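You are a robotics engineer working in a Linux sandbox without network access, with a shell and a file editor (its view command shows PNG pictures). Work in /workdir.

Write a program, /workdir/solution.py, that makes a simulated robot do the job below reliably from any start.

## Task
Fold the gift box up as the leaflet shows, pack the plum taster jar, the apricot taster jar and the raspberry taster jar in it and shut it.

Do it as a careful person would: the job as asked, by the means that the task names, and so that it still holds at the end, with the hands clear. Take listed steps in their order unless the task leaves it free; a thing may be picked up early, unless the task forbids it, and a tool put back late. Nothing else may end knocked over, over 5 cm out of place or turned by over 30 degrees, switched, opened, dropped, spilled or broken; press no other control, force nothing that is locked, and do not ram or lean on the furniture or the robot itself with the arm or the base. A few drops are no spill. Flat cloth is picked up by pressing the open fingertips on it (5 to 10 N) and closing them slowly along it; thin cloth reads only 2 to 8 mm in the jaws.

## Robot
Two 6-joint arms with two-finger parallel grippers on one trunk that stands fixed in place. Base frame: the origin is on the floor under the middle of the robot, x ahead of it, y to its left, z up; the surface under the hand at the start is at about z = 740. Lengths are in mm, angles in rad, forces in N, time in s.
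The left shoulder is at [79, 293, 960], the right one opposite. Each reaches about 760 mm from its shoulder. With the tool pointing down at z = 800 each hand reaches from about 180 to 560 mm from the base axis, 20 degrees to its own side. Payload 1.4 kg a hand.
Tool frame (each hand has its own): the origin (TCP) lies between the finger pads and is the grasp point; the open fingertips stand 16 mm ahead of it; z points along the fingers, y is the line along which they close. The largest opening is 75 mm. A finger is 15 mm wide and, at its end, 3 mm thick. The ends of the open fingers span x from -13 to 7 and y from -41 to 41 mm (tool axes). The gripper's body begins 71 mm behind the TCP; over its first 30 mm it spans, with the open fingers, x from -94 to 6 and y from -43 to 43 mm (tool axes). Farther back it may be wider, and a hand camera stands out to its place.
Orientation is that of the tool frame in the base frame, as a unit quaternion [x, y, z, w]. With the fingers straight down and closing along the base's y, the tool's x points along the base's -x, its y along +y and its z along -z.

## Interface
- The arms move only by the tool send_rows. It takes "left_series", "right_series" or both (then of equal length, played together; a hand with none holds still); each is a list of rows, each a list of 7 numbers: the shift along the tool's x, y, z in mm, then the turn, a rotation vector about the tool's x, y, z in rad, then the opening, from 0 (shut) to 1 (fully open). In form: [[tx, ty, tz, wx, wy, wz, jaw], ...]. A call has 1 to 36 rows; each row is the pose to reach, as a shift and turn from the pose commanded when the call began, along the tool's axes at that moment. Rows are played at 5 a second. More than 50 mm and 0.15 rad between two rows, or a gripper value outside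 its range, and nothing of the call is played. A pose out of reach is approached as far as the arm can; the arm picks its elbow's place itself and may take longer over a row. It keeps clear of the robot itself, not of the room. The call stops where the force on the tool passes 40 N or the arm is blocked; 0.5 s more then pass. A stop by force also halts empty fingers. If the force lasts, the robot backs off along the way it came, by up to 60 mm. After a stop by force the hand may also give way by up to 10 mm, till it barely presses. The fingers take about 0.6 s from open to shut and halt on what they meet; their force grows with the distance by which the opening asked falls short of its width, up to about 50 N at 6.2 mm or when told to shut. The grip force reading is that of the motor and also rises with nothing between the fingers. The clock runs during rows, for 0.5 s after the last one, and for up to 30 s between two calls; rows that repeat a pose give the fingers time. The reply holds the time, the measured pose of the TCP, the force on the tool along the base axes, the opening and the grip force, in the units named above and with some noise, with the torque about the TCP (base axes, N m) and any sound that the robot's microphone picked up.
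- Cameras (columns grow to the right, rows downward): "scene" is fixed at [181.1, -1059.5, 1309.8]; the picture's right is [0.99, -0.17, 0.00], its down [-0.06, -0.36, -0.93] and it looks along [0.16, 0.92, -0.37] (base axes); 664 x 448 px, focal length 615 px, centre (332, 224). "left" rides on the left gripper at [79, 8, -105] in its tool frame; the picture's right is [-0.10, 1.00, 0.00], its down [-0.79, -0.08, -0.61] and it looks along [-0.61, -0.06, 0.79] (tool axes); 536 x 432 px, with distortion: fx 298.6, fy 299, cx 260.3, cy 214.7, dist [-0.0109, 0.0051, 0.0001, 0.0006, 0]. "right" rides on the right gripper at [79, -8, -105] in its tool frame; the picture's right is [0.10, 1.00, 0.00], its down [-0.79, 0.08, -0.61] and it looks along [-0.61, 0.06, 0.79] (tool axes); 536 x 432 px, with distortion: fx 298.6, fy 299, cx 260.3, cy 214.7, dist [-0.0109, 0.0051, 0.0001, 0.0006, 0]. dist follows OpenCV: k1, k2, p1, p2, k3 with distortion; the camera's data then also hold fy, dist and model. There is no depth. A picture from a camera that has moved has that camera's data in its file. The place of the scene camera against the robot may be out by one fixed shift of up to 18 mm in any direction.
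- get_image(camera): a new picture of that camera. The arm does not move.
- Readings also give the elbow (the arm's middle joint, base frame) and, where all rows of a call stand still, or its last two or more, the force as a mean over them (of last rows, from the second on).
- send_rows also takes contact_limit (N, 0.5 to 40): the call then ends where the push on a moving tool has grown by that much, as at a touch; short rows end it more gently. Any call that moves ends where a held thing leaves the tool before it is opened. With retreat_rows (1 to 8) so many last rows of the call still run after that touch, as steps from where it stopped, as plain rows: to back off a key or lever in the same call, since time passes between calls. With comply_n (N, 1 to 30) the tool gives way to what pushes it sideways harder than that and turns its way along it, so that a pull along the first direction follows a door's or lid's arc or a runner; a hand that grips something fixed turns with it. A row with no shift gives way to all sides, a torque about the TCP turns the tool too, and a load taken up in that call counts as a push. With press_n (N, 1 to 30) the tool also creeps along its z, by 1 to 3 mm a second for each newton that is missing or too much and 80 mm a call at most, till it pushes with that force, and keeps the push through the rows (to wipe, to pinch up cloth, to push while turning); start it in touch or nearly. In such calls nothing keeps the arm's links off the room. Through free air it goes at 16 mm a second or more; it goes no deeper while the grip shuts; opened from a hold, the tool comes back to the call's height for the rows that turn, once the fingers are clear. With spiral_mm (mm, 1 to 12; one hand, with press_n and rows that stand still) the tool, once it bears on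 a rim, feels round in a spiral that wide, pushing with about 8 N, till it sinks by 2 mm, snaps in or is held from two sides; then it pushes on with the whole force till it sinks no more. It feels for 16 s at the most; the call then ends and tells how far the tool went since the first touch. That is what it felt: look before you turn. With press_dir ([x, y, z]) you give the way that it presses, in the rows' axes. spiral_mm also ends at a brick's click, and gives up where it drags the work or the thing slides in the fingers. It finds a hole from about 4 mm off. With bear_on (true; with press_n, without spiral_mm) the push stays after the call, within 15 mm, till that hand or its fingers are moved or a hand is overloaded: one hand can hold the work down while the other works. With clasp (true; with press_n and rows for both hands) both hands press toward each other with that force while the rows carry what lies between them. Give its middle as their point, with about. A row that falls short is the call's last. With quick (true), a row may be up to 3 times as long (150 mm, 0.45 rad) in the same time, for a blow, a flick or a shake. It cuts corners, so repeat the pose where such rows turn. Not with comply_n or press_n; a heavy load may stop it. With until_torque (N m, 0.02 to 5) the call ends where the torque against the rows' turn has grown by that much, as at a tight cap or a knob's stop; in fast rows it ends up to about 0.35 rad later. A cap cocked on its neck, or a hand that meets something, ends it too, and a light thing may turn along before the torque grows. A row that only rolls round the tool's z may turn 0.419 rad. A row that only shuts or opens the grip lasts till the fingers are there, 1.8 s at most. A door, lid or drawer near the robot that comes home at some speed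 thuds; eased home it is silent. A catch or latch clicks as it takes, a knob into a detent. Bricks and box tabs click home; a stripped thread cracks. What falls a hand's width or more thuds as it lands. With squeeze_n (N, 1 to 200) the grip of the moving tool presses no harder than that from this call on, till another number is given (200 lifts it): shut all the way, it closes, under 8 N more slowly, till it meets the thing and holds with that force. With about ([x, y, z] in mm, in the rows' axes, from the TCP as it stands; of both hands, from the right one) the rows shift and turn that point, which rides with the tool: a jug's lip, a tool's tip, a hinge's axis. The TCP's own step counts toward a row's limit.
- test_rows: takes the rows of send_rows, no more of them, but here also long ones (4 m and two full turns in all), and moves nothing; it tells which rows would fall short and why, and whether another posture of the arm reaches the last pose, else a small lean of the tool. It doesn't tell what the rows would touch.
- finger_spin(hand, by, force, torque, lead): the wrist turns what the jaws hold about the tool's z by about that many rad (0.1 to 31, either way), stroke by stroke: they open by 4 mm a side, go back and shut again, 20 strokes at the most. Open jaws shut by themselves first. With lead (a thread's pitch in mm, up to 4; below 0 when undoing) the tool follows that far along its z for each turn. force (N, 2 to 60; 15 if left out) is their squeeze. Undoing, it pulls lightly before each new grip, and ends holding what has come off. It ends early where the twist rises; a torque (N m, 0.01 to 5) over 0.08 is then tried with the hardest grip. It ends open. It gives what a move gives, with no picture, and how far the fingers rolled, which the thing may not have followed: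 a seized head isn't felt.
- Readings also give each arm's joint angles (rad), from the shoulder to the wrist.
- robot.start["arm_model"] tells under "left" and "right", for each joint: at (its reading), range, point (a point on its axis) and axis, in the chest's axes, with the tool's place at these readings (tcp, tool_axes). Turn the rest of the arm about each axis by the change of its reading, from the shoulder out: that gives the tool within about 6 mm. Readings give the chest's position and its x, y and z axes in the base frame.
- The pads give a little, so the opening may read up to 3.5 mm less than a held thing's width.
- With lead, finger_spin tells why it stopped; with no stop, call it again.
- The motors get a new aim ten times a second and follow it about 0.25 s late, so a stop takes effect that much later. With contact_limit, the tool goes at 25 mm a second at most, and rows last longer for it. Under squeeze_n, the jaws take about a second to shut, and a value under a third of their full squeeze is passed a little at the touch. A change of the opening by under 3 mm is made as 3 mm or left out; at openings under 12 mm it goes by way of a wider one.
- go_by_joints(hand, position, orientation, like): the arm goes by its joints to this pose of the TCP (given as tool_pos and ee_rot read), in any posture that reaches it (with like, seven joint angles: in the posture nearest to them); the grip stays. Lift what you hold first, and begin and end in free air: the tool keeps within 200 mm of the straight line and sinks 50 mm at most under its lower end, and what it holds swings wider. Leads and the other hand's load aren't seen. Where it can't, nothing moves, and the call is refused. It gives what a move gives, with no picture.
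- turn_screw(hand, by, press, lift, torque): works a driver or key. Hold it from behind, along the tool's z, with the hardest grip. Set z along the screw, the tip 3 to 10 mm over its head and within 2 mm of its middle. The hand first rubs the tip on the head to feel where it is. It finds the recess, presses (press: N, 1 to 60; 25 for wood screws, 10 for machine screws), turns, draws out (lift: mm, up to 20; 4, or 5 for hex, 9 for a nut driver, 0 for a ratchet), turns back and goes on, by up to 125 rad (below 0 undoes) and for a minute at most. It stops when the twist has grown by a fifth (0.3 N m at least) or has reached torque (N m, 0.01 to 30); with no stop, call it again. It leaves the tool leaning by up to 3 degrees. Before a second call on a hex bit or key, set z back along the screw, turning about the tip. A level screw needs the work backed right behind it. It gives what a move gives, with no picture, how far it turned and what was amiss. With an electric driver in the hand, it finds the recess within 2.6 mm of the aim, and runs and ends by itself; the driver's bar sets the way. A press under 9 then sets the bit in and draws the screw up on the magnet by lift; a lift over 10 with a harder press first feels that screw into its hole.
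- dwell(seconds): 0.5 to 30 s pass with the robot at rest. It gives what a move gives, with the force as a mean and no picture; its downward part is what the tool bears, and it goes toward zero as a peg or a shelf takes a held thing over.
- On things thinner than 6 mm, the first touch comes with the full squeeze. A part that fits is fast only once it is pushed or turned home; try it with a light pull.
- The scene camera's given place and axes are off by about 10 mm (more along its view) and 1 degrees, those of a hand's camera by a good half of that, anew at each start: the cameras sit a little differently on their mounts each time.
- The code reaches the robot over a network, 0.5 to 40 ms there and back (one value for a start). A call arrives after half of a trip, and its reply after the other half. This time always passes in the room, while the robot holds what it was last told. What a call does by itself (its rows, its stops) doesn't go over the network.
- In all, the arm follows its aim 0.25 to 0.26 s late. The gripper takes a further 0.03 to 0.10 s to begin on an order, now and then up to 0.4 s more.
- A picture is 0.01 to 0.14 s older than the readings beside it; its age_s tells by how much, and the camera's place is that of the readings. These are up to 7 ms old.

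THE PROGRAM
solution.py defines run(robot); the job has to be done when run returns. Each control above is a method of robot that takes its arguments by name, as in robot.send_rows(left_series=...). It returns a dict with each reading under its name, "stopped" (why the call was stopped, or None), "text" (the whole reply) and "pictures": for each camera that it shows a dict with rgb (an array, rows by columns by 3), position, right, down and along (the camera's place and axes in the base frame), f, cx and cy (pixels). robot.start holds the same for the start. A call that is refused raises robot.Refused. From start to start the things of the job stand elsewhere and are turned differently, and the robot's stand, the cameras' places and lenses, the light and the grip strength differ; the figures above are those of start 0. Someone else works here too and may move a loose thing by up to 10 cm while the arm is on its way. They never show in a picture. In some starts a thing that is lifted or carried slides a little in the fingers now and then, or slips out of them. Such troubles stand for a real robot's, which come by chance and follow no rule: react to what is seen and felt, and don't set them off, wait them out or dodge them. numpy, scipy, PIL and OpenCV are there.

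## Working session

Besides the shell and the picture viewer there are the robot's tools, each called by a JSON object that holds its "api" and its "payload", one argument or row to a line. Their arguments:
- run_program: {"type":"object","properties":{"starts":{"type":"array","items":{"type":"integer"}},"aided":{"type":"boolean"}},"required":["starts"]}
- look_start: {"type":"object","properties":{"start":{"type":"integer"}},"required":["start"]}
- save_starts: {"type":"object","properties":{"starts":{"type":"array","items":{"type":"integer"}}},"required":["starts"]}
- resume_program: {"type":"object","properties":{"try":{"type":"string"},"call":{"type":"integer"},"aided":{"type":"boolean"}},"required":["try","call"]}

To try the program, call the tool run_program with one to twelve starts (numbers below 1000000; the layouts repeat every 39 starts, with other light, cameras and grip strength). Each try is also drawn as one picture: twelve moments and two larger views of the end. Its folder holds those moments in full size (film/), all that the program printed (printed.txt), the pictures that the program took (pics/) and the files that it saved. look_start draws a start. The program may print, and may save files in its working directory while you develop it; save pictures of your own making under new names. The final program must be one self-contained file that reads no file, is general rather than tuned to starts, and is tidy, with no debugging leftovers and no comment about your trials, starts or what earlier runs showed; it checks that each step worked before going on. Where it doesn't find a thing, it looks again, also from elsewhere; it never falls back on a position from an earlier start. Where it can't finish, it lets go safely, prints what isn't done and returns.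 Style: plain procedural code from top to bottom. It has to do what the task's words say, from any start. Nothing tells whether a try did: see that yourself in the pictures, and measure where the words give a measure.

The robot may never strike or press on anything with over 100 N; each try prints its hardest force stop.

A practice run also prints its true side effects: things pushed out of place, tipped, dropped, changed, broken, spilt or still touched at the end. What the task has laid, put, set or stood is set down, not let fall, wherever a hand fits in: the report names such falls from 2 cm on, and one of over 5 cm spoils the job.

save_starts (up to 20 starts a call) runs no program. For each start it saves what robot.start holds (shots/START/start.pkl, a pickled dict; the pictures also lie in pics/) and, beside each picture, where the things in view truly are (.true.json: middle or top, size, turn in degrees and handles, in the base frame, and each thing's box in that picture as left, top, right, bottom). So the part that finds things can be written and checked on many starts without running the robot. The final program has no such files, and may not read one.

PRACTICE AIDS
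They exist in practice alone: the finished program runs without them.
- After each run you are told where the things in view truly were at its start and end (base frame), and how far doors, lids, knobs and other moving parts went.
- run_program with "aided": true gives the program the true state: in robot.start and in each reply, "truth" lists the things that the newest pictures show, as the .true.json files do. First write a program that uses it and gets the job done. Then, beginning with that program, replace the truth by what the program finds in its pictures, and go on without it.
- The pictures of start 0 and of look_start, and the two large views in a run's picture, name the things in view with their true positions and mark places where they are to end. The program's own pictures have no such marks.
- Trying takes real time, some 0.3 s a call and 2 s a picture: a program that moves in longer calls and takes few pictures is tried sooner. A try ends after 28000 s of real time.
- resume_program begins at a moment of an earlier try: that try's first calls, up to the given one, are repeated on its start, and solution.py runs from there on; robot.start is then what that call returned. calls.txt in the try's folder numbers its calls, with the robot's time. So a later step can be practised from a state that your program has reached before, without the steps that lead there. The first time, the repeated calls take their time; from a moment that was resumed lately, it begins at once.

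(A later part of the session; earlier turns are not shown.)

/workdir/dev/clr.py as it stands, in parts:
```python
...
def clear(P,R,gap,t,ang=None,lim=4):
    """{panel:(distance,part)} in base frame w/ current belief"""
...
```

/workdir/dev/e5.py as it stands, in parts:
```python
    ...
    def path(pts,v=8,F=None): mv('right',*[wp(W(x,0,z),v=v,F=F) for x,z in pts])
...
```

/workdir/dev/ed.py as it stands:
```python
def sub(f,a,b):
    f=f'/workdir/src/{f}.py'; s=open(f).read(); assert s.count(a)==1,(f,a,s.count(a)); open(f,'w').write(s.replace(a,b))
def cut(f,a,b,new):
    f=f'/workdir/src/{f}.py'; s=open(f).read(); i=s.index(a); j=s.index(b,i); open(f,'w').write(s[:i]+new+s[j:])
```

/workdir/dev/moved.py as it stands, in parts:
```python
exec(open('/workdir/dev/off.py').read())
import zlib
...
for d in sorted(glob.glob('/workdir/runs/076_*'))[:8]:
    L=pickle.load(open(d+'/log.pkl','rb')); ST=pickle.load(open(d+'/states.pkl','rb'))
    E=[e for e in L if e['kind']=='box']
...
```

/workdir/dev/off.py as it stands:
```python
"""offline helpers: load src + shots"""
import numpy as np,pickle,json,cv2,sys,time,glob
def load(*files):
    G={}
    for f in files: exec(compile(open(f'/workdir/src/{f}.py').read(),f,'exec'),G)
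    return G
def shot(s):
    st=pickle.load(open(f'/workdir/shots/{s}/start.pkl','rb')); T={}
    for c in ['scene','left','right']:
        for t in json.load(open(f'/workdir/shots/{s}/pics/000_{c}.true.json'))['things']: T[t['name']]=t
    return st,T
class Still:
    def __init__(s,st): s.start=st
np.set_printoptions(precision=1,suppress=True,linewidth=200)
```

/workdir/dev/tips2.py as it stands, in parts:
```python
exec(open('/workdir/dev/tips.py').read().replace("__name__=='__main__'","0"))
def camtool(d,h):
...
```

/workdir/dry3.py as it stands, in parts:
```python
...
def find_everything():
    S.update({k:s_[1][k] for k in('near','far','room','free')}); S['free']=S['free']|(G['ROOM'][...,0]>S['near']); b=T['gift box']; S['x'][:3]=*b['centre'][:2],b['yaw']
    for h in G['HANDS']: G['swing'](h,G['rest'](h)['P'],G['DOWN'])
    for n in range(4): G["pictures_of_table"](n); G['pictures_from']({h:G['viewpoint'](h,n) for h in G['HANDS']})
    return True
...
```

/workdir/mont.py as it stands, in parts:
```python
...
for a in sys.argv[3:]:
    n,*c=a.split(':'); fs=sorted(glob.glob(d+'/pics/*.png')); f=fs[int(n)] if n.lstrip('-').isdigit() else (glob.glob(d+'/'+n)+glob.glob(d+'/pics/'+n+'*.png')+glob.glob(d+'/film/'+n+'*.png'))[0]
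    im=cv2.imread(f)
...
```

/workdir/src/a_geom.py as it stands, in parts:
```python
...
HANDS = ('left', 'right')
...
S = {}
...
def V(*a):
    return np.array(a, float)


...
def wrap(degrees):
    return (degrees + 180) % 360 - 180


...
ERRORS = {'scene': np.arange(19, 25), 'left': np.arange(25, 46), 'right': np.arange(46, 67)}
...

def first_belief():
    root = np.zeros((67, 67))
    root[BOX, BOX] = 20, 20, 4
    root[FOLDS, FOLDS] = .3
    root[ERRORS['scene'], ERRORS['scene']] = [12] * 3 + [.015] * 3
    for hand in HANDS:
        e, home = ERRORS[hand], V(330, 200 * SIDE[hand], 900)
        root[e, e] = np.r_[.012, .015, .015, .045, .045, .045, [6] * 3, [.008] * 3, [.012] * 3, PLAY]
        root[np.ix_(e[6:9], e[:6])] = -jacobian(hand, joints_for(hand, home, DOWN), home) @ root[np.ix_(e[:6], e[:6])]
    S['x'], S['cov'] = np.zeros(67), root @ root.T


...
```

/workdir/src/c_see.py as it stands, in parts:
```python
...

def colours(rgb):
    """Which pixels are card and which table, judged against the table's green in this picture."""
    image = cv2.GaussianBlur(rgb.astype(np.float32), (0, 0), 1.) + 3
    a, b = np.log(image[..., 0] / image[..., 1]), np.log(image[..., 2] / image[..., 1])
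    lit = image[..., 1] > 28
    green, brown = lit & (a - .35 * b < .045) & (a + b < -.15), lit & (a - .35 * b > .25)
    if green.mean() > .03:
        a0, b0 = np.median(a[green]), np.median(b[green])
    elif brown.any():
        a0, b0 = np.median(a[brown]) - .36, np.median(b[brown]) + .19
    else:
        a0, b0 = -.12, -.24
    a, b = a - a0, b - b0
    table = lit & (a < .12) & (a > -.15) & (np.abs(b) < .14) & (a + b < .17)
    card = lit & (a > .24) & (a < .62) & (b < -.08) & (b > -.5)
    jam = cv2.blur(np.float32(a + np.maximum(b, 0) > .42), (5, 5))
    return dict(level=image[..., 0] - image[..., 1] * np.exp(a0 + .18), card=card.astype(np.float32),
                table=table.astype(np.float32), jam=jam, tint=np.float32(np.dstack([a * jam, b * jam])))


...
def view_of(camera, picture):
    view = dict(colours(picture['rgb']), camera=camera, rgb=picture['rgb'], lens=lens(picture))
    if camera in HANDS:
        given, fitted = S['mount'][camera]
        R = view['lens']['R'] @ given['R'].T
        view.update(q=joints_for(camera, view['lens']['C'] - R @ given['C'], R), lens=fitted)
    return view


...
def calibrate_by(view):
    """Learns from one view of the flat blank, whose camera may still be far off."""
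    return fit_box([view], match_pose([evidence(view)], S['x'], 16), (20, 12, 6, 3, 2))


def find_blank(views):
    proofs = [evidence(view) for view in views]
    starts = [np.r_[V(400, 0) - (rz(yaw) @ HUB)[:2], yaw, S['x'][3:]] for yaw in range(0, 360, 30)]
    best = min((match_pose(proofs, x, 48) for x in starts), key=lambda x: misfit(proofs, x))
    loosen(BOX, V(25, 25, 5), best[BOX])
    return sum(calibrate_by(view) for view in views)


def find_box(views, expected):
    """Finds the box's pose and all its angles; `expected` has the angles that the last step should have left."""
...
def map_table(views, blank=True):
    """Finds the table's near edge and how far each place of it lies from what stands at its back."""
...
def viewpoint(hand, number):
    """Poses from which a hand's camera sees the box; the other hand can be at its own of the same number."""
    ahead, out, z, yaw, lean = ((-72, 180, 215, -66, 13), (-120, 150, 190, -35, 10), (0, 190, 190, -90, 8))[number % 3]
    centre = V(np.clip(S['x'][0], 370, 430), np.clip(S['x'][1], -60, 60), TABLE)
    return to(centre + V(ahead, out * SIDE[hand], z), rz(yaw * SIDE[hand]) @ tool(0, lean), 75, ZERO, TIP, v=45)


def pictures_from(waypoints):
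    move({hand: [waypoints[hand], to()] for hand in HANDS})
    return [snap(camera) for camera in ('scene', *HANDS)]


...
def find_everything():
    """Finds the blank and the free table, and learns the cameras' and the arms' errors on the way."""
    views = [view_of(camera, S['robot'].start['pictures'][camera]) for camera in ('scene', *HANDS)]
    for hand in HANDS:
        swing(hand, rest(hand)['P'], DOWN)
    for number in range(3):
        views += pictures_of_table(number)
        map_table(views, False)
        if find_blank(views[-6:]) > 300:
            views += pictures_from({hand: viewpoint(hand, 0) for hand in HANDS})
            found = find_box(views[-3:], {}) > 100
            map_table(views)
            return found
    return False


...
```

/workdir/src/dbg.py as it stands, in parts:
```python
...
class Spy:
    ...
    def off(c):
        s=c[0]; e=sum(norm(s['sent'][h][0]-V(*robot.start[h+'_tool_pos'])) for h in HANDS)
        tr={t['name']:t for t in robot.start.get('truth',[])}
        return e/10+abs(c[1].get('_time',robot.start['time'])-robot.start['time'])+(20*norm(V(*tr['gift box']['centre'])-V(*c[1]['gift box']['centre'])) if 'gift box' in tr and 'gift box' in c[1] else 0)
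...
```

```bash
cd /workdir; python3 - <<'E'
exec(open('dev/ed.py').read())
cut('c_see','def colours(rgb):','    table = lit &','''def tints(rgb):
    """The smoothed picture, and the logarithms of its red and of its blue against its green."""
    image = cv2.GaussianBlur(rgb.astype(np.float32), (0, 0), 1.) + 3
    return image, np.log(image[..., 0] / image[..., 1]), np.log(image[..., 2] / image[..., 1])


def table_tint(rgb):
    """The tint of a picture's greenest part, the table, which tells the colour cast of its camera."""
    image, a, b = tints(rgb)
    greyness = np.where(image[..., 1] > 28, a + b / 2, 9)
    green = greyness < np.percentile(greyness, 4) + .07
    return np.median(a[green]), np.median(b[green])


def colours(rgb, a0, b0):
    """Which pixels are card, table and jam, judged against the table's tint."""
    image, a, b = tints(rgb)
    lit, a, b = image[..., 1] > 28, a - a0, b - b0
''')
sub('c_see',"dict(colours(picture['rgb']), camera","dict(colours(picture['rgb'], *S['tint'][camera]), camera")
sub('b_move',"""    first_belief()
""","""    S['tint'] = {camera: table_tint(picture['rgb']) for camera, picture in robot.start['pictures'].items()}
    first_belief()
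""")
E
cat dev/ed.py; sed -n 98,135p src/c_see.py
cat > dev/first.py <<'E'
"""replay of find_everything on logged pictures"""
exec(open('dev/off.py').read())
import zlib,os
G=load('a_geom','b_move','c_see','d_prep'); globals().update(G)
def pic(d,n,c):
    j=json.load(open(f'{d}/pics/{n:03d}_{c}.json')); j['rgb']=cv2.imread(f'{d}/pics/{n:03d}_{c}.png')[...,::-1].copy(); return j
def tint_of(d): return {c:table_tint(pic(d,0,c)['rgb']) for c in ('scene',*HANDS)}
def replay(d):
    ST=pickle.load(open(d+'/states.pkl','rb')); s=pickle.loads(zlib.decompress(ST[min(ST)]))
    S.clear(); S.update(s[0]); first_belief(); S['tint']=tint_of(d)
    names=sorted(os.path.basename(f)[:-4] for f in glob.glob(d+'/pics/*.png'))[:9]
    names=[names[2],names[0],names[1]]+names[3:]
    return [view_of(n[4:],pic(d,int(n[:3]),n[4:])) for n in names],ST,s[1]
if __name__=='__main__':
  for d in sorted(glob.glob('runs/07[369]_*')+glob.glob('runs/08[0189]_*'))[int(sys.argv[1])::2]:
    views,ST,T=replay(d); b=T['gift box']; t=V(*b['centre'][:2],b['yaw'])
    map_table(views[:6],False); h0=find_blank(views[:6]); keep=S['x'].copy(),S['cov'].copy()
    h1=find_box(views[6:],{}); e1=S['x'][:3]-t; x1=S['x'].copy()
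    S['x'],S['cov']=keep
    h=[calibrate_by(v) for v in views[6:]]; e2=S['x'][:3]-t; e1[2]=wrap(e1[2]); e2[2]=wrap(e2[2])
    late=pickle.loads(zlib.decompress(ST[max(ST)]))[0]['x']
    dq=lambda x:max(np.abs(np.degrees((x-late)[ERRORS[h][3:6]])).max() for h in HANDS)
    print(d[5:],h0,h1,h,e1,e2,f'{dq(x1):.1f} {dq(S["x"]):.1f}',flush=True)
E
(python3 dev/first.py 0 > /tmp/f0.txt 2>&1 & python3 dev/first.py 1 > /tmp/f1.txt 2>&1; wait); sort /tmp/f0.txt /tmp/f1.txt
```

```text
def sub(f,a,b):
    f=f'/workdir/src/{f}.py'; s=open(f).read(); assert s.count(a)==1,(f,a,s.count(a)); open(f,'w').write(s.replace(a,b))
def cut(f,a,b,new):
    f=f'/workdir/src/{f}.py'; s=open(f).read(); i=s.index(a); j=s.index(b,i); open(f,'w').write(s[:i]+new+s[j:])


def tints(rgb):
    """The smoothed picture, and the logarithms of its red and of its blue against its green."""
    image = cv2.GaussianBlur(rgb.astype(np.float32), (0, 0), 1.) + 3
    return image, np.log(image[..., 0] / image[..., 1]), np.log(image[..., 2] / image[..., 1])


def table_tint(rgb):
    """The tint of a picture's greenest part, the table, which tells the colour cast of its camera."""
    image, a, b = tints(rgb)
    greyness = np.where(image[..., 1] > 28, a + b / 2, 9)
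    green = greyness < np.percentile(greyness, 4) + .07
    return np.median(a[green]), np.median(b[green])


def colours(rgb, a0, b0):
    """Which pixels are card, table and jam, judged against the table's tint."""
    image, a, b = tints(rgb)
    lit, a, b = image[..., 1] > 28, a - a0, b - b0
    table = lit & (a < .12) & (a > -.15) & (np.abs(b) < .14) & (a + b < .17)
    card = lit & (a > .24) & (a < .62) & (b < -.08) & (b > -.5)
    jam = cv2.blur(np.float32(a + np.maximum(b, 0) > .42), (5, 5))
    return dict(level=image[..., 0] - image[..., 1] * np.exp(a0 + .18), card=card.astype(np.float32),
                table=table.astype(np.float32), jam=jam, tint=np.float32(np.dstack([a * jam, b * jam])))


def snap(camera):
    """A new picture, with its colours and what is needed to place its camera."""
    return view_of(camera, S['robot'].get_image(camera=camera)['pictures'][camera])


def view_of(camera, picture):
    view = dict(colours(picture['rgb'], *S['tint'][camera]), camera=camera, rgb=picture['rgb'], lens=lens(picture))
    if camera in HANDS:
        given, fitted = S['mount'][camera]
        R = view['lens']['R'] @ given['R'].T
        view.update(q=joints_for(camera, view['lens']['C'] - R @ given['C'], R), lens=fitted)
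073_start0 1124 815 [306, 259, 249] [-0.4  2.3  0.1] [0.4 1.9 0.1] 1.2 1.2
073_start1 845 466 [140, 160, 166] [-3.2 -0.3  0.2] [-0.6 -0.7  0.3] 1.4 1.2
073_start19 1463 807 [308, 227, 274] [-1.7  2.   0. ] [-0.8  0.8  0. ] 1.0 0.9
073_start2 1277 740 [265, 254, 220] [ 1.2 -4.3  0.3] [ 2.1 -4.2  0.2] 0.5 0.4
073_start22 944 625 [230, 189, 208] [ 3.3 -0.1 -0.3] [ 4.2 -1.  -0.3] 0.8 0.8
073_start3 1055 682 [270, 191, 222] [-0.6  0.9  0.8] [ 0.1 -0.7  0.8] 1.6 1.5
073_start5 871 637 [229, 187, 218] [-1.8  2.7 -0.2] [-1.   2.1 -0.2] 1.1 1.1
073_start7 1140 665 [256, 205, 206] [ 0.7 -1.8 -0.4] [ 1.8 -1.6 -0.3] 1.2 1.1
076_start10 1262 846 [312, 266, 271] [ 1.7  2.5 -0.5] [ 1.8  2.2 -0.5] 0.8 0.7
076_start11 874 651 [218, 182, 250] [-1.5 -2.3 -0.1] [ 0.4 -0.9  0. ] 1.5 1.4
076_start12 1369 840 [296, 267, 276] [ 0.7 -0.8 -0.2] [ 2.5 -1.5 -0.2] 0.7 0.8
076_start13 978 578 [219, 214, 146] [ 0.4 -5.5  0. ] [ 2.  -4.2  0. ] 0.7 0.6
076_start14 1001 540 [211, 169, 161] [-3.6  3.   0.6] [-1.5  4.1  0.6] 0.4 0.5
076_start15 1209 813 [304, 253, 255] [ 1.9 -1.3 -0. ] [ 2.3 -1.3  0. ] 1.0 0.9
076_start16 1256 804 [294, 270, 243] [ 0.4 -4.3  0.3] [ 1.4 -3.5  0.3] 0.6 0.6
076_start17 1048 769 [276, 255, 239] [ 1.5 -0.8 -0.1] [ 2.3 -0.8 -0.1] 1.0 1.0
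076_start4 1337 728 [281, 234, 213] [-1.2  3.8 -0.3] [-0.1  3.8 -0.3] 1.2 1.1
076_start6 1417 827 [295, 263, 270] [ 0.8  0.5 -0.2] [ 1.2  0.5 -0.2] 0.5 0.5
076_start8 1146 757 [264, 225, 266] [-0.2  1.4 -0.2] [ 0.7  2.6 -0.1] 1.3 1.2
076_start9 1398 827 [298, 258, 269] [ 1.4 -2.3 -0.4] [ 2.2 -2.2 -0.4] 0.6 0.7
079_start15 1208 810 [303, 255, 252] [ 1.6 -1.3 -0. ] [ 2.4 -1.3  0. ] 0.8 0.7
079_start18 1281 707 [260, 226, 221] [ 0.8 -1.5 -0.5] [ 2.3 -1.4 -0.4] 0.4 0.4
079_start20 1244 769 [289, 233, 248] [ 0.4 -1.4 -0. ] [ 0.7 -2.6 -0.1] 1.5 1.6
079_start21 1101 801 [288, 255, 257] [ 1.3  3.6 -0.6] [ 2.1  3.5 -0.5] 1.3 1.2
079_start23 1223 782 [261, 236, 286] [ 3.6 -0.2  0.2] [ 3.4 -1.3  0.2] 0.9 0.8
079_start24 1417 797 [283, 240, 273] [1.6 1.8 0.1] [2.5 1.6 0.1] 0.2 0.3
079_start25 716 484 [174, 136, 175] [-2.5  7.2  0.4] [-0.6  6.8  0.4] 1.0 0.7
079_start26 1209 782 [296, 240, 243] [-0.8 -3.9  0.4] [ 0.5 -4.6  0.3] 1.1 1.1
079_start27 1217 802 [301, 234, 262] [-1.3 -1.1 -0.3] [-0.4 -1.3 -0.3] 0.6 0.6
079_start28 1411 862 [317, 274, 270] [1.7 2.5 0.5] [2.3 2.3 0.4] 0.6 0.6
079_start29 1008 729 [257, 222, 252] [-0.5  0.  -0.2] [-0.1 -0.9 -0.2] 0.8 0.8
079_start30 1295 763 [269, 237, 258] [ 1.3  3.5 -0.2] [ 2.2  3.2 -0.2] 0.5 0.5
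080_start0 1123 815 [305, 259, 251] [-0.3  1.7  0.1] [0.5 2.  0.1] 1.1 1.1
080_start19 1460 803 [308, 227, 269] [-2.6  1.1 -0. ] [-0.7  0.9 -0. ] 1.1 1.0
080_start20 1244 767 [289, 231, 248] [-0.2 -2.2 -0.1] [ 0.7 -2.7 -0.1] 1.4 1.4
080_start27 1217 799 [301, 233, 262] [-1.3 -1.1 -0.3] [-0.3 -1.3 -0.3] 0.6 0.5
080_start31 1318 850 [290, 260, 299] [2.1 5.1 0.5] [3.  4.9 0.4] 0.5 0.3
080_start32 1306 842 [299, 279, 261] [0.6 0.4 0.1] [1.1 0.4 0.1] 0.5 0.5
080_start33 1384 803 [305, 247, 250] [ 2.7 -3.5 -0.4] [ 3.3 -3.3 -0.4] 0.6 0.6
080_start34 1233 703 [282, 225, 195] [ 1.8  4.4 -0.5] [ 3.2  5.1 -0.5] 0.6 0.5
080_start35 1183 819 [294, 263, 263] [ 1.1  3.8 -0.2] [ 2.2  2.8 -0.2] 1.0 1.0
080_start36 1241 713 [236, 247, 230] [ 1.3  1.5 -0.2] [ 2.1  0.4 -0.2] 0.6 0.6
080_start37 1038 627 [223, 193, 213] [0.  1.4 0.4] [1.2 1.4 0.4] 0.8 0.8
080_start38 1378 793 [302, 249, 243] [1.4 0.5 0.4] [2.2 1.  0.4] 1.2 1.1
081_start40 876 531 [199, 155, 175] [-2.  -1.7  0.4] [-0.5 -2.3  0.4] 1.3 1.2
081_start41 1115 721 [253, 244, 222] [ 0.6 -0.4  0.1] [ 1.5 -0.2  0.1] 0.6 0.5
081_start42 1078 691 [268, 192, 232] [-1.7  2.6  0.5] [-0.3  1.5  0.5] 1.5 1.5
081_start44 935 628 [235, 188, 205] [-0.1  1.  -0.3] [ 0.7  0.9 -0.4] 0.9 0.9
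081_start46 1108 661 [258, 201, 203] [ 0.3  3.3 -0.2] [ 1.3  3.4 -0.1] 1.4 1.3
081_start50 979 674 [251, 188, 236] [-3.3  1.2  0.8] [-1.4  2.3  0.9] 1.6 1.4
081_start52 968 587 [221, 217, 148] [ 0.3 -1.2  0.1] [ 1.4 -1.1  0. ] 0.5 0.6
081_start56 1265 798 [281, 274, 244] [ 3.1 -0.2 -0.1] [ 3.8  0.7 -0.2] 0.6 0.6
081_start58 1492 827 [309, 238, 279] [-1.3  0.3  0.2] [-0.4 -0.8  0.2] 0.5 0.4
081_start61 940 646 [242, 204, 201] [ 3.3  0.7 -0.6] [ 4.2 -0.3 -0.7] 0.9 0.8
081_start64 746 493 [178, 142, 174] [-0.2  6.2  0.6] [1.6 5.6 0.6] 0.8 0.8
081_start68 1136 744 [247, 245, 250] [-0.8 -2.5 -0.4] [ 0.3 -2.7 -0.3] 0.9 0.8
088_start39 1267 821 [310, 259, 251] [ 1.1  2.3 -0. ] [ 1.9  2.4 -0. ] 1.2 1.2
088_start40 874 528 [201, 153, 173] [-2.5 -2.7  0.4] [-0.5 -2.3  0.4] 1.3 1.2
088_start41 1114 719 [252, 244, 222] [ 1.4 -1.1  0.1] [ 1.6 -0.3  0.1] 0.5 0.4
088_start43 1242 718 [262, 246, 209] [-1.   7.1  0.4] [1.  7.1 0.3] 1.5 1.5
088_start45 1306 822 [289, 259, 273] [ 1.7  0.3 -0.3] [ 1.9 -0.5 -0.3] 0.6 0.6
088_start48 1356 821 [287, 268, 266] [-0.2 -3.5 -0.7] [ 0.7 -2.4 -0.6] 0.5 0.5
088_start49 1358 840 [316, 263, 263] [ 2.2  3.8 -0.1] [ 3.   3.  -0.2] 0.5 0.5
088_start50 980 670 [250, 186, 234] [-3.1  1.3  0.8] [-1.3  2.3  0.9] 1.5 1.3
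088_start51 1349 828 [305, 248, 276] [ 3.  -0.2 -0.3] [ 2.8 -1.1 -0.3] 0.5 0.5
088_start53 1040 567 [220, 169, 176] [-2.6  3.1  0.5] [-0.6  3.8  0.5] 0.7 0.8
088_start58 1491 824 [309, 237, 277] [-1.4  0.6  0.2] [-0.5 -0.8  0.2] 0.6 0.5
088_start64 746 489 [178, 139, 174] [-0.3  5.4  0.6] [1.5 5.5 0.6] 0.8 0.9
089_start41 1116 719 [253, 243, 221] [ 0.7 -0.7  0.1] [ 1.6 -0.2  0.1] 0.7 0.6
089_start54 1121 737 [223, 256, 257] [ 2.9 -2.8 -0.3] [ 4.  -2.  -0.2] 0.9 1.0
089_start55 1297 776 [283, 264, 226] [ 1.3 -0.8  0.5] [ 1.6 -0.7  0.5] 0.8 0.8
089_start57 1136 692 [253, 220, 219] [ 1.8  1.9 -0.5] [ 3.5  1.1 -0.5] 0.8 0.7
089_start59 1330 769 [291, 233, 245] [ 0.6 -1.1  0.2] [ 1.6 -1.8  0.1] 1.4 1.5
089_start60 1153 796 [298, 249, 250] [ 0.1  7.1 -0.6] [ 1.   6.4 -0.6] 4.9 4.9
089_start62 1443 813 [300, 235, 281] [-0.1  4.8  1. ] [0.6 3.5 1. ] 0.6 0.5
089_start63 1429 816 [290, 251, 275] [-0.9  2.5  0.4] [1.1 2.3 0.4] 0.4 0.5
089_start65 1357 802 [294, 258, 249] [-1.2 -4.5  0.6] [ 0.5 -4.4  0.6] 0.9 1.0
089_start66 1169 815 [310, 251, 256] [ 0.8 -0.6 -0.3] [ 1.8 -0.  -0.3] 0.5 0.4
089_start67 1390 850 [309, 271, 271] [3.9 2.9 0.4] [3.8 3.2 0.5] 0.8 0.8
089_start69 1243 770 [265, 235, 271] [ 1.6 -0.4  0.1] [ 1.9 -0.6  0. ] 0.5 0.5
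```

```bash
cd /workdir; python3 - <<'E'
exec(open('dev/ed.py').read())
sub('c_see',"""            views += pictures_from({hand: viewpoint(hand, 0) for hand in HANDS})
            found = find_box(views[-3:], {}) > 100
            map_table(views)
            return found
""","""            views += pictures_from({hand: viewpoint(hand, number) for hand in HANDS})
            if min(calibrate_by(view) for view in views[-3:]) > 70:
                map_table(views)
                return True
""")
E
cat src/d_fold.py src/e_side.py; sed -n 1,235p src/f_lid.py
```

```text
# ---------------------------------------------------------------- folding
# The work frame is the box's own, turned by quarter turns to lie nearest to the base frame. Its flaps then point
# to the left and right, and each is worked by the hand of its side. `out` counts toward that hand's side.

def work_axes():
    return rz((S['x'][2] + 45) % 90 - 45)


def spot(hand, ahead, out, z):
    return on_box(0, 0, 0) + work_axes() @ V(ahead, out * SIDE[hand], z)


def push(hand, ahead, out, up):
    return work_axes() @ V(ahead, out * SIDE[hand], up)


def leaning(hand, pitch, inward, yaw=0):
    """The fingers point ahead by `pitch` and toward the other hand's side by `inward`."""
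    return work_axes() @ tool(yaw * SIDE[hand], pitch, -inward * SIDE[hand])


def outer_tip(hand, gap):
    return TIP + V(0, SIDE[hand] * gap / 2, 0)


def inner_tip(hand, gap):
    return TIP - V(0, SIDE[hand] * gap / 2, 0)


def touch_down(P, force):
    return [to(P + 15 * UP), to(P - 3 * UP, v=4.5), to(), to(F=-force * UP)]


def hold(hand, ahead, out, R, force=14, z=3):
    P = spot(hand, ahead, out, z)
    go(hand, to(P + 80 * UP, R, 0, ZERO, TIP, v=45), *touch_down(P, force))


def arc(hand, ahead, crease, angle, radius, moment=0, z=1.5):
    """The waypoint on the underside of a flap that stands at this angle, pushing with the crease's moment."""
    s, c = sincos(angle)
    return dict(P=spot(hand, ahead, crease + radius * c + 1.5 * s, z + radius * s - 1.5 * c),
                F=push(hand, 0, -s, c) * moment / radius)


def face(name, x, y, z, angle, force=0):
    """The waypoint at a point of a panel folded to this angle, pushing on its outer face."""
    angles = S['x'][FOLDS]
    angles[CREASES.index(name)] = angle
    R, t = folded(angles)[name]
    return dict(P=on_box(*(R @ V(x, y, z) + t)), F=box_axes() @ R[:, 2] * force)


def prise(hand, ahead, pin_at, edge, pitch, roll):
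    """Bends a flat flap up a little: one finger pins the card by its crease, the other grips its edge and rolls."""
    grip = edge - pin_at
    wide = min(75, grip + 11)
    go(hand, to(spot(hand, ahead, pin_at, 80), leaning(hand, pitch, 4), wide, ZERO, inner_tip(hand, wide), v=45),
       to(spot(hand, ahead, pin_at, 28)), to())
    if fit_box([snap(hand)], S['x'], (8, 4, 2)) < 30:
        return back_off(hand)
    pin = spot(hand, ahead, pin_at, 3)
    go(hand, *touch_down(pin, 10), to(pin - 3 * UP, gap=grip - 3, t=inner_tip(hand, grip), n=3), to(n=2), squeeze_n=20); st('shut', hand)
    held = opening(hand)
    go(hand, to(gap=held - 4, F=push(hand, 0, -2, -18)), to(n=2), to(R=leaning(hand, pitch, -6), gap=held - 7, n=5),
       to(R=leaning(hand, pitch, -roll), gap=held - 11, n=(roll - 6) / 4), squeeze_n=15); st('rolled', hand)
    S['aim'][hand]['gap'] = min(75, opening(hand) + 12)
    go(hand, to(F=ZERO), to(pin + 35 * UP), to(spot(hand, ahead, edge + 20, 90), t=TIP, v=35), rest(hand), squeeze_n=200)


def edge_height(name):
    R, t = folded(S['x'][FOLDS])[name]
    return (OUTLINES[name] @ R.T + t)[:, 2].max()


def wedge(hand, ahead, edge):
    return [to(spot(hand, ahead, edge + 30, 70), leaning(hand, 5, 45), 40, ZERO, outer_tip(hand, 40), v=45),
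            to(spot(hand, ahead, edge + 14, 14)),
            to(spot(hand, ahead, edge + 10, 1.5), v=5), to(spot(hand, ahead, edge - 8, 1.5), v=5)]


def press_crease(hand, ahead, radius, pitch):
    """Presses an over-folded wall down from above, which sets its crease, and lets it rise again."""
    go(hand, to(arc(hand, ahead, 54, 143, radius)['P'], leaning(hand, pitch, 16), F=push(hand, 0, -1, -9)),
       to(arc(hand, ahead, 54, 152, radius)['P'], F=push(hand, 0, -3, -24)), to(n=6)); st('pressed', hand)
    if in_box(at(hand))[2] < 8:
        raise Halted
    go(hand, to(**arc(hand, ahead, 54, 143, radius, 200)),
       *[to(**arc(hand, ahead, 54, a, radius), R=leaning(hand, pitch, 30)) for a in (130, 115, 100, 88)])


def hold_base(hand, force):
    hold(hand, 20, 35, leaning(hand, 1, 50), force)


def leave_base(hand):
    go(hand, to(F=ZERO), to(spot(hand, 20, 50, 14)), to(spot(hand, 20, 200, 70), v=35), rest(hand))


def lift_lid(hand):
    """Swings lid and back wall up together, so that a finger fits behind the wall when they have sprung back."""
    hold_base(OTHER[hand], 12); st('hold', OTHER[hand])
    go(hand, *wedge(hand, -10, 263)); st('under', hand)
    go(hand, *[to(**arc(hand, -10, 54, a, r, 190), v=30) for a, r in (
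        (2, 201), (5, 200), (10, 199), (16, 198), (24, 196), (32, 194), (40, 191), (50, 188), (60, 185), (70, 185),
        (80, 185), (90, 185), (100, 185), (108, 185))]); st('108', hand)
    go(hand, to(F=ZERO), *[to(**arc(hand, -10, 54, a, r), v=40) for a, r in ((95, 187), (80, 190), (65, 195), (60, 225), (58, 260))],
       to(spot(hand, -10, 290, 200), v=40), rest(hand))
    leave_base(OTHER[hand])


def fold_back_wall(hand):
    hold_base(OTHER[hand], 14); st('hold', OTHER[hand])
    go(hand, to(spot(hand, -10, 270, 100), leaning(hand, 5, 65), 0, ZERO, TIP, v=40), to(spot(hand, -10, 125, 35), v=30),
       *[to(**arc(hand, -10, 54, a, 50, 200 * min(1, (a - 40) / 50)), R=leaning(hand, 5, 65 - (a - 50) * .35))
         for a in range(50, 141, 10)], to(F=push(hand, 0, -1, -6))); st('140', hand)
    leave_base(OTHER[hand]); st('alone', hand)
    press_crease(hand, -10, 49, 10)
    go(hand, to(spot(hand, -10, 110, 55), leaning(hand, 5, 50)), to(spot(hand, -10, 220, 90), v=35), rest(hand))


def over_lid(hand):
    """Waypoints from the hand's rest, over the standing lid, to above the base."""
    return [to(V(330, 250 * SIDE[hand], 1000), tool(0, 20), v=45), to(spot(hand, 10, -5, 240), leaning(hand, 33, 4), v=45),
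            to(spot(hand, 15, -15, 170), leaning(hand, 24, 3), v=45), to(spot(hand, 5, -13, 90), leaning(hand, 16, -4), v=45),
            to(spot(hand, 5, 6, 40), leaning(hand, 7, -3))]


def fold_front_wall(hand):
    other = OTHER[hand]
    go(other, to(gap=0), *over_lid(other), to(R=leaning(other, 2, -1)),
       *touch_down(spot(other, 5, 7, 3), 23)); st('hold', other)

    def sweep(a, r, moment):
        gap = max(20, 40 - a / 4)
        return to(**arc(hand, -26, 54, a, r, moment), R=leaning(hand, min(25, 5 + a / 5), min(58, 45 + a / 8), min(25, a / 4)),
                  gap=gap, t=outer_tip(hand, gap))

    go(hand, *wedge(hand, -26, 108)); st('under', hand)
    go(hand, *[sweep(a, max(43, 48 - a / 6), 195) for a in (8, 16, 24, 32, *range(40, 151, 10))],
       to(F=push(hand, 0, -2, -13)), to()); st('140', hand)
    go(other, to(F=ZERO), *over_lid(other)[::-1], rest(other)); st('alone', hand)
    press_crease(hand, -26, 46, 8)
    go(hand, to(spot(hand, -26, 68, 75)), to(spot(hand, -26, 130, 100), v=35), rest(hand))


def lid_hand():
    return 'left' if abs(wrap(S['x'][2])) < 90 else 'right'


def raise_long_walls():
    back, front, back_set, front_set = lid_hand(), OTHER[lid_hand()], False, False
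    calibrate()
    survey()
    for _ in range(14):
        if edge_height('front') < 8.5:
            attempt(prise, front, 22, 46, 108.7, 12, 32, expect={'front': 11})
        elif edge_height('tuck') < 8 and fold('back') < 28:
            attempt(prise, back, -10, 205.7, 264, 15, 32, expect={'tuck': 12})
        elif fold('back') < 28:
            attempt(lift_lid, back, expect={'back': 43, 'lid': 2, 'tuck': 15})
        elif fold('front') < 40 and not (back_set and fold('back') > 76):
            back_set = attempt(fold_back_wall, back, expect={'back': 85, 'lid': 2, 'tuck': 15, 'left back ear': -16, 'right back ear': -16})
        elif not (front_set and fold('front') > 76):
            front_set = attempt(fold_front_wall, front, expect={'front': 86, 'left front ear': -20, 'right front ear': -20})
        else:
            break
    return min(fold('front'), fold('back')) > 70


def carry_box(hand, goal):
    """Takes the box by its front wall and slides it to the goal."""
    start, grip, turned = S['x'][BOX], V(-40 * SIDE[hand], -57, 46 if S['packed'] else 28), wrap(goal[2] - S['x'][2])
    pitch = np.interp(start[0], (340, 400), (3, 18)) if abs(turned) > 45 else 0
    R = rz(start[2] - 90 + 90 * SIDE[hand])
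    go(hand, *over_lid(hand)[:2 if pitch else 0], to(on_box(*grip) + 70 * UP, R @ tool(0, pitch), 50, ZERO, TIP, v=45), to(on_box(*grip)), to())
    go(hand, to(gap=0, n=4), squeeze_n=20); st('gripped', hand)
    way = []
    for u in (1 - np.cos(np.linspace(.3, np.pi, 20))) / 2:
        x, y = start[:2] + (goal - start)[:2] * u ** 2
        way.append(to(placed((x, y, start[2] + turned * u), grip + UP), rz(turned * u) @ R @ tool(0, pitch * (1 - u))))
    go(hand, *way, to(n=2)); st('turned', hand)
    go(hand, to(gap=50, n=3), to(S['aim'][hand]['P'] + 70 * UP), to(spot(hand, -90, 120, 150), v=35), rest(hand), squeeze_n=200)
    S['x'][BOX] = goal


def centre_box(tolerance=22):
    """Sets the box before the robot with its lid away from it, so that each hand has one of its sides."""
    goal, hand = V(max(410, S['near'] + 78), -15, -90), lid_hand()
    for _ in range(3):
        if off_by(goal) < tolerance:
            break
        attempt(carry_box, hand, goal)
    return off_by(goal) < 45


def fold_ear(hand, wall):
    name, s, d = f'{hand} {wall} ear', SIDE[hand], 1 if wall == 'back' else -1

    def sweep(a, force):
        tilt = max(0, a - 100) * .2 * d + 13 * (d > 0)
        return to(**face(name, -s * np.interp(a, (30, 90), (137, 133)), d * np.interp(a, (90, 170), (77, 68)), -6, a, force),
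                  R=work_axes() @ tool(-90 * s, tilt, -s * np.interp(a, (40, 110), (53, 45))))

    P = face(name, -s * 137, d * 77, -22, fold(name))['P']
    go(hand, to(P + push(hand, 0, 60, 50), sweep(0, 0)['R'], 0, ZERO, TIP, v=45), to(P),
       *[sweep(a, 1.4) for a in range(-10, 171, 15)], to(n=2)); st('ear', hand)
    go(hand, *[sweep(a, 0) for a in (145, 125, 105, 85, 65)], to(spot(hand, 0, 190, 80), v=35))


def fold_side_ears(hand, walls):
    for wall in walls:
        fold_ear(hand, wall)


def draw_walls_in(hand):
    """Sets the long walls upright: the fingers' edges draw both ears together, bearing more on the back one, then on the front one."""
    R = work_axes() @ rz(-5 * SIDE[hand]) @ tool(90 * SIDE[hand], 0, -52 * SIDE[hand])
    go(hand, to(spot(hand, 0, 190, 110), leaning(hand, 10, 45)), to(spot(hand, 0, 150, 100), R, 70, t=V(-19, 0, -3), v=45))
    for wide, tilt in ((72, 4), (62, -1)):
        go(hand, to(spot(hand, 0, 99, 70), ry(tilt) @ R, wide, n=2), to(), to(spot(hand, 0, 99, 50), v=5), to(F=-7 * UP),
           to(spot(hand, 0, 99, 45), gap=30, n=7), to()); st('in', hand)
        go(hand, to(F=ZERO), to(spot(hand, 0, 99, 70)))
    go(hand, to(spot(hand, 0, 170, 100), v=35), to(spot(hand, 0, 190, 110), leaning(hand, 10, 45), t=TIP), rest(hand))


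def hold_box(hand, force=16):
    hold(hand, -8, 45, leaning(hand, 22, 12), force)


def leave_box(hand):
    return [to(F=ZERO), to(spot(hand, -14, 45, 90), v=30), to(spot(hand, -60, 130, 150), v=45), rest(hand)]


def raise_side(hand):
    go(hand, *wedge(hand, 0, 204)); st('under', hand)
    go(hand, *[to(**arc(hand, 0, 98.3, a, r, 110), v=30) for a, r in (
        (3, 97), (8, 96), (15, 95), (24, 94), (34, 93), (45, 92), (56, 92), (67, 92), (78, 92), (90, 92))]); st('97', hand)
    go(hand, to(F=ZERO), *[to(**arc(hand, 0, 98.3, a, r), v=40) for a, r in ((75, 96), (60, 102), (48, 110), (45, 150))],
       to(spot(hand, 0, 260, 140), t=TIP, v=35))


def on_side(hand, out, z, gap, lean, outward=0, up=0, **pace):
    """The waypoint of the inner finger's tip, with the jaws astride a side wall."""
    return to(spot(hand, -2, out, z), leaning(hand, 22, lean), gap, push(hand, 0, outward, up), inner_tip(hand, gap), **pace)


def roll_side(hand):
    """One finger rolls the wall top and the inner wall over the ears; the other ends behind the outer wall."""
    finger, clicks = functools.partial(on_side, hand), S['clicks']
    go(hand, to(spot(hand, 0, 250, 70), leaning(hand, 10, 55), 0, ZERO, TIP, v=45), finger(180, 25, 0, 62, v=30),
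       finger(162, 31, 0, 62), finger(152, 44, 0, 60, -1, 1), finger(137, 58, 10, 58, -1.2, .8),
       finger(120, 66, 20, 58, -1.4), finger(102, 68, 30, 58, -1.8, -.5), finger(97, 68, 32, 58, -6, -2, n=3),
       finger(91, 66, 32, 58, -6, -5, n=2), finger(87, 61, 32, 58, -4, -9, n=2))
    go(hand, finger(83, 53, 32, 58, -3, -20, n=3), to(n=3)); st('ridge', hand)
    for _ in range(3):
        if S['clicks'] > clicks:
            break
        go(hand, finger(82, 53, 34, 50, -2, -7), finger(76, 50, 36, 36, -1, -5), finger(70, 43, 38, 20, 0, -4),
           finger(69, 32, 38, 8, .5, -3), finger(74, 24, 30, 0, 1, -3), finger(82, 22, 20, 0, 0, -1)); st('c', hand)
        slide_tabs_home(hand)
        go(hand, finger(84, 36, 17, 4, -1.5), finger(82, 48, 22, 28, -2), finger(82, 58, 32, 58, -2.5)); st('back', hand)
        press_wall_top(hand)
    leave_side(hand)


def press_wall_top(hand):
    go(hand, on_side(hand, 80, 60, 42, 58, -2), on_side(hand, 80, 51, 42, 58, -3, -20, n=3), to(n=3)); st('set', hand)


def leave_side(hand):
    go(hand, to(F=ZERO), to(spot(hand, -10, 115, 95)), to(spot(hand, -10, 190, 110), v=40))


def level_wall_top(hand):
    go(hand, on_side(hand, 190, 110, 42, 58, v=45), on_side(hand, 105, 85, 42, 58, v=30), on_side(hand, 82, 70, 42, 58))
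    press_wall_top(hand)
    leave_side(hand)


def slide_tabs_home(hand):
    """Pinches the double wall lightly and slides down it, which takes the inner wall along till its tabs click."""
    clicks = S['clicks']
    for gap in (8, 8.2, 7.8, 8.4, 8):
        go(hand, to(spot(hand, -2, 95, 36), gap=gap, F=ZERO, t=V(-8, 0, 4)), to(n=4)); st(f"pinch {S['reply'][hand + '_finger_force']}", hand)
        if S['reply'][hand + '_finger_force'] < 22:
            go(hand, to(F=-14 * UP), to(spot(hand, 4, 95, 33), F=-26 * UP, n=4), to(n=2)); st('slid', hand)
            go(hand, to(spot(hand, -2, 95, in_box(at(hand))[2] + 4), F=ZERO))
        open_jaws(hand, 15); st('open', hand)
        if S['clicks'] > clicks:
            break
        go(hand, to(spot(hand, -2, 95, 36), v=8))


def prise_side(hand):
    attempt(prise, hand, 0, 150, 213.2, 23, 42, expect={f'{hand} top': 1, f'{hand} inner': 14})


def with_box_held(hand, action, *args):
    hold_box(OTHER[hand]); st('hold', OTHER[hand])
    action(hand, *args)
    move({hand: [rest(hand)], OTHER[hand]: leave_box(OTHER[hand])})


def fold_ears():
    for hand in HANDS:
        for _ in range(3):
            if edge_height(f'{hand} inner') < 7:
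                prise_side(hand)
    for hand in HANDS:
        for _ in range(3):
            walls = [wall for wall in ('front', 'back') if fold(f'{hand} {wall} ear') < 65]
            if walls:
                attempt(with_box_held, hand, fold_side_ears, walls, expect={f'{hand} {wall} ear': 83 for wall in walls})
    for least in (95, 78, 75):
        if min(fold('front'), fold('back') - 4) < least:
            attempt(draw_walls_in, 'right', expect={'front': 86, 'back': 85})
    return min(fold(name) for name in CREASES if 'ear' in name) > 55


def fold_side(hand):
    names = [f'{hand} outer', f'{hand} top', f'{hand} inner']
    for _ in range(7):
        clicks = S['clicks']
        if fold(names[0]) >= 28:
            attempt(with_box_held, hand, roll_side, expect=lambda: dict(zip(names, (90, 90, 88) if S['clicks'] > clicks else (70, 50, 20))))
        elif edge_height(names[2]) >= 7:
            attempt(with_box_held, hand, raise_side, expect=dict(zip(names, (40, 3, 8))))
        else:
            prise_side(hand)
        if S['clicks'] > clicks and fold(names[0]) > 80:
            S['latched'].update({names[1]: 93, names[2]: 87, f'{hand} front ear': 90, f'{hand} back ear': 90})
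            attempt(with_box_held, hand, level_wall_top)
            return True
    return False


def fold_sides():
    return fold_side('right') and fold_side('left')


# ---------------------------------------------------------------- packing

# The jars' places in the box (x, y), which leave the tuck room behind the front wall, and the fingers' pitch there.
SEATS = {(0, 17): 42, (-38, -22): 30, (38, -22): 30}
SEAT_HEIGHT = GRIP_HEIGHT + 3


def seat_axes(hand, seat):
    return leaning(hand, SEATS[seat], 0, -8 * np.sign(seat[0]) * SIDE[hand])


def way_in(hand, seat):
    return [to(spot(hand, -25, 135, SEAT_HEIGHT + 68), seat_axes(hand, seat), v=40), to(on_box(seat[0], -25, SEAT_HEIGHT + 68), v=40)]


def leave_seat(hand, seat):
    open_jaws(hand, 51); st('open', hand)
    move({hand: [to(on_box(seat[0], seat[1] - 6, SEAT_HEIGHT + 25), v=12), to(on_box(seat[0], -35, 105)),
                 to(spot(hand, -40, 190, 130), v=45), rest(hand)]})


def pack(hand, jar, others, seat):
    """Takes a jar from the table and sets it down in the box."""
    jar, beside = pick(hand, jar, SEATS[seat]), spot(hand, -25, 185, 0)
    if jar is None:
        return
    lift = carrying_height(jar, beside, others)
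    if carry(hand, jar, [to(jar + lift * UP, F=UP), to(beside + lift * UP, seat_axes(hand, seat), v=40), to(beside + (SEAT_HEIGHT + 55) * UP),
                         *way_in(hand, seat), to(on_box(*seat, SEAT_HEIGHT + 42)), *set_down(on_box(*seat, SEAT_HEIGHT))]):
        leave_seat(hand, seat)
    else:
        back_off(hand)


def reseat(jar, seat):
    """Takes a jar that stands in the box and moves it to its seat."""
    hand, P = 'left' if seat[0] < 0 else 'right', on_box(jar[0], jar[1], SEAT_HEIGHT + 2)
    go(hand, to(spot(hand, -40, 190, 130), seat_axes(hand, seat), 54, ZERO, ZERO, v=45), *way_in(hand, seat))
    if grasp(hand, P, seat_axes(hand, seat)):
        move({hand: [to(P + 4 * UP, F=UP), to(on_box(*seat, SEAT_HEIGHT + 6), v=5), *set_down(on_box(*seat, SEAT_HEIGHT))[1:]]}, carrying=True)
        move({hand: [to(F=ZERO)]})
    leave_seat(hand, seat)


def seated(jars):
    """Which of the jars in the box is at which seat."""
    seats = min(itertools.permutations(SEATS, len(jars)), key=lambda seats: sum(norm(jar[:2] - seat) ** 2 for jar, seat in zip(jars, seats)))
    return dict(zip(seats, jars))


def pack_jars():
    centre_box()
    reseats = 0
    for _ in range(10):
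        astray = [seat for seat, jar in S['packed'].items() if jar[1] < -26 or norm(jar[:2] - seat) > 18]
        free = [seat for seat in SEATS if seat not in S['packed']]
        if astray and reseats < 3:
            reseats += 1
            attempt(reseat, S['packed'][astray[0]], astray[0])
        elif free:
            jars = jars_on_table(len(free))
            go_to_rest()
            if not jars:
                break
            hand = hand_for(jars[0])
            if distance(hand, jars[0]) < 345:
                attempt(park, jars[0], jars[1:])
            else:
                attempt(pack, hand, jars[0], jars[1:], min(free, key=lambda seat: seat[0] * SIDE[hand]))
        else:
            break
        S['packed'] = seated(jars_in_box(S['views'])); st(f"packed {[(k, v[:2]) for k, v in S['packed'].items()]}".replace('array',''))
    return len(S['packed']) == 3


# ---------------------------------------------------------------- the lid

def over_jar(hand, back, z):
    x, y, _ = S['packed'][-38 * SIDE[hand], -22]
    return on_box(x, y - back, z)


def hold_jar(hand):
    go(hand, to(spot(hand, -70, 150, 150), leaning(hand, 22, 18, -90), 0, ZERO, TIP, v=45), to(spot(hand, -50, 45, 120), v=45),
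       to(over_jar(hand, 3, 62)), *touch_down(over_jar(hand, 0, 40), 16))


def leave_jar(hand):
    return [to(F=ZERO), to(over_jar(hand, 3, 62)), to(spot(hand, -50, 45, 120), v=35), to(spot(hand, -70, 150, 150), v=45), rest(hand)]


def fold_wing(hand):
    name, s = f'{hand} wing', SIDE[hand]

    def sweep(a, force):
        return to(**face(name, -s * np.interp(a, (50, 110), (126, 121)), 151, np.interp(a, (-10, 20, 80, 130), (-6, 0, 0, -6)), a, force),
                  R=work_axes() @ tool(-s * np.interp(a, (40, 110), (68, 90)), np.interp(a, (40, 100, 170), (0, 13, 30)),
                                       -s * np.interp(a, (40, 110), (55, 45))))

    P = face(name, -s * 126, 151, -24, fold(name))['P']
    go(hand, to(P + push(hand, -60, 120, 20), sweep(0, 0)['R'], 0, ZERO, TIP, v=45), to(P + push(hand, 0, 60, 10), v=35), to(P),
       *[sweep(a, 2.8) for a in range(-10, 51, 10)]); st('50', hand)
    go(hand, *[sweep(a, 2.8) for a in range(60, 181, 15)], to(n=2)); st('wing', hand)
    if abs((at(hand) - S['aim'][hand]['P']) @ box_axes()[:, 0]) > 12:
        raise Halted
    go(hand, *[sweep(a, 0) for a in (145, 125, 105, 85, 65)], to(spot(hand, 0, 190, 110), v=35))


def on_tuck(hand, lid, tuck, r, z=1.5):
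    angles = S['x'][FOLDS]
    angles[[CREASES.index('lid'), CREASES.index('tuck')]] = lid, tuck
    R, t = folded(angles)['tuck']
    return on_box(*(R @ V(-38 * SIDE[hand], 213.7 + r, z) + t))


def across_lid(hand, pitch, lean):
    """The jaws close at right angles to the lid's creases."""
    return work_axes() @ ry(-pitch) @ tool(-90 * SIDE[hand], 0, -lean * SIDE[hand])


def front_tip(hand, gap):
    return TIP - V(0, SIDE[hand] * gap / 2, 0)


def pinch_tuck(hand):
    """Takes the tuck by its faces and folds it as far as the wrist goes."""
    def grip(lid, tuck, r, **pace):
        return to(on_tuck(hand, lid, tuck, r), across_lid(hand, lid + tuck, 20), **pace)

    lid, tuck = fold('lid'), fold('tuck')
    go(hand, to(spot(hand, -20, 150, 250), across_lid(hand, lid + tuck, 20), 40, ZERO, TIP, v=45), grip(lid, tuck, 80, v=35), grip(lid, tuck, 24), to())
    go(hand, to(gap=0, n=4), squeeze_n=30); st('pinch', hand)
    if opening(hand) < .8:
        raise Halted
    r = 24 - (at(hand) - S['aim'][hand]['P']) @ across_lid(hand, lid + tuck, 0)[:, 2]
    go(hand, to(F=-4 * UP), *[grip(lid + (2 - lid) * u, tuck + (81 - tuck) * u, r) for u in np.linspace(0, 1, 7)[1:]], to()); st('folded', hand)


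def take_fold(hand):
    """The front finger takes the tuck over from the other hand and bends it on; the jaws close on the fold."""
    def bend(tuck, force, gap, z=-1, **pace):
        return to(on_tuck(hand, 3, tuck, 32, z), across_lid(hand, -6, 38), gap, push(hand, .25, 0, -1) * force, front_tip(hand, gap), **pace)

    def tell(tag): st(f"{tag} {S['reply'][hand + '_finger_force']}", hand)
    other = OTHER[hand]
    go(hand, to(spot(hand, 20, 170, 240), across_lid(hand, 0, 38), 46, ZERO, TIP, v=45), bend(80, 0, 46, -40, v=35), bend(80, 0, 46, -8),
       bend(82, 0, 46), bend(88, 5.5, 46), to()); tell('on')
    open_jaws(other, 24)
    go(other, to(S['aim'][other]['P'] - 45 * S['aim'][other]['R'][:, 2], F=ZERO), to(spot(other, -60, 170, 200), v=45), viewpoint(other, 0)); tell('alone')
    go(hand, bend(104, 5.5, 46, n=3), bend(106, 5.5, 29, n=5), to()); tell('closed')
    force = np.clip(5.5 + .4 * (at(hand) - S['aim'][hand]['P'])[2], 3, 5)
    go(hand, bend(122, force, 29, n=3), to()); tell('v')


def on_lid(hand, angle, gap=29, moment=0, inward=0, radius=79, off=0, pitch=None, **pace):
    """The waypoint of the back finger on the lid at this angle, turning it and pushing toward its hinge."""
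    s, c = sincos(angle)
    outward, onward = push(hand, -s, 0, c), push(hand, -c, 0, -s)
    return to(spot(hand, 54, 38, 56.5) + radius * outward - off * onward, across_lid(hand, max(-6, angle - 21) if pitch is None else pitch, 38),
              gap, onward * moment / radius - outward * inward, front_tip(hand, -gap), **pace)


def grip_fold(hand):
    """Where the tuck stays bent by itself, the jaws come down over the fold and close on it."""
    def tell(tag): st(f"{tag} {S['reply'][hand + '_finger_force']}", hand)
    lid, half = fold('lid'), 90 - fold('tuck') / 2
    gap, pitch = min(75, 66 * sincos(half)[0] + 14), max(-6, lid - half)
    there = on_lid(hand, lid, gap, radius=74, off=7, pitch=pitch)
    go(OTHER[hand], viewpoint(OTHER[hand], 0))
    go(hand, to(spot(hand, 0, 170, 240), there['R'], gap, ZERO, TIP, v=45), dict(there, P=there['P'] + 60 * UP, v=35), there, to()); tell('over')
    go(hand, on_lid(hand, lid, gap - 12, 0, 2.5, 74, 2, pitch, n=3), on_lid(hand, min(lid + 8, 46), 29, 0, 3.5, 76, n=8), to()); tell('v')


def lead_in(hand):
    """Swings the lid down by its fold till the tuck's end is behind the front wall, and presses it shut."""
    def reached():
        p, R = hand_pose(hand)
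        y, z = in_box(p + R @ front_tip(hand, -29))[1:] - V(54, 56.5)
        return np.hypot(y, z), np.degrees(np.arctan2(-y, z))

    def tell(tag): st(f"{tag} {S['reply'][hand + '_finger_force']}", hand)

    (radius, angle), moment = reached(), 180
    inward = np.clip(5 + .25 * (radius - 86), 3.5, 5.5); tell(f'r{radius:.0f} in{inward:.1f}')
    for _ in range(11):
        goal = min(angle + 12, 72)
        go(hand, on_lid(hand, goal, 29, moment, inward * np.interp(goal, (20, 65), (1, .45)), v=5), to())
        if reached()[1] > 30:
            loosen([*BOX, FOLD['lid'], FOLD['tuck']], V(5, 5, 2, 8, 12), [*S['x'][BOX], reached()[1], 130])
            hits = fit_box([snap(OTHER[hand])], S['x'], (16, 10, 6, 3, 2)); st(f"look {hits} {S['x'][:3]} {fold('lid'):.0f} {fold('tuck'):.0f}")
        radius, angle = reached(); tell(f'{goal:.0f} {angle:.0f} r{radius:.0f} m{moment:.0f}')
        if angle < 55 and not 55 < radius < 92:
            raise Halted
        if angle > 68:
            break
        moment = np.clip(moment + 8 * (goal - angle - 2), 100, 300)
        inward = np.clip(inward + .1 * (radius - 78), 3.5, 5.5)
    if angle < 60:
        raise Halted
    go(hand, to(spot(hand, -15, 38, 78), across_lid(hand, 15, 38), 55, -3 * UP, front_tip(hand, -55), n=4)); tell('opened')
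    go(hand, to(spot(hand, -20, 38, 57), v=5), to(F=-10 * UP), to(n=3)); st('shut', hand)
    go(hand, to(F=ZERO), to(spot(hand, -30, 40, 130)), rest(hand))


def shut_lid(hand):
    if fold('lid') + fold('tuck') < 85:
        pinch_tuck(OTHER[hand])
        take_fold(hand)
    else:
        grip_fold(hand)
    lead_in(hand)


def fold_wing_held(hand):
    hold_jar(OTHER[hand]); st('hold', OTHER[hand])
    fold_wing(hand)
    move({hand: [rest(hand)], OTHER[hand]: leave_jar(OTHER[hand])})


def fold_wings():
    for hand in HANDS[::-1]:
        for _ in range(4):
            if attempt(fold_wing_held, hand, expect={f'{hand} wing': 89, 'lid': 0, 'tuck': 15}) and fold(f'{hand} wing') > 76:
                break
    return min(fold('left wing'), fold('right wing')) > 68


def shut_box():
    for _ in range(4):
        if fold('lid') < 18:
            centre_box(35)
        attempt(shut_lid, 'right', expect={'lid': 90, 'tuck': 88})
        if fold('lid') > 76:
```

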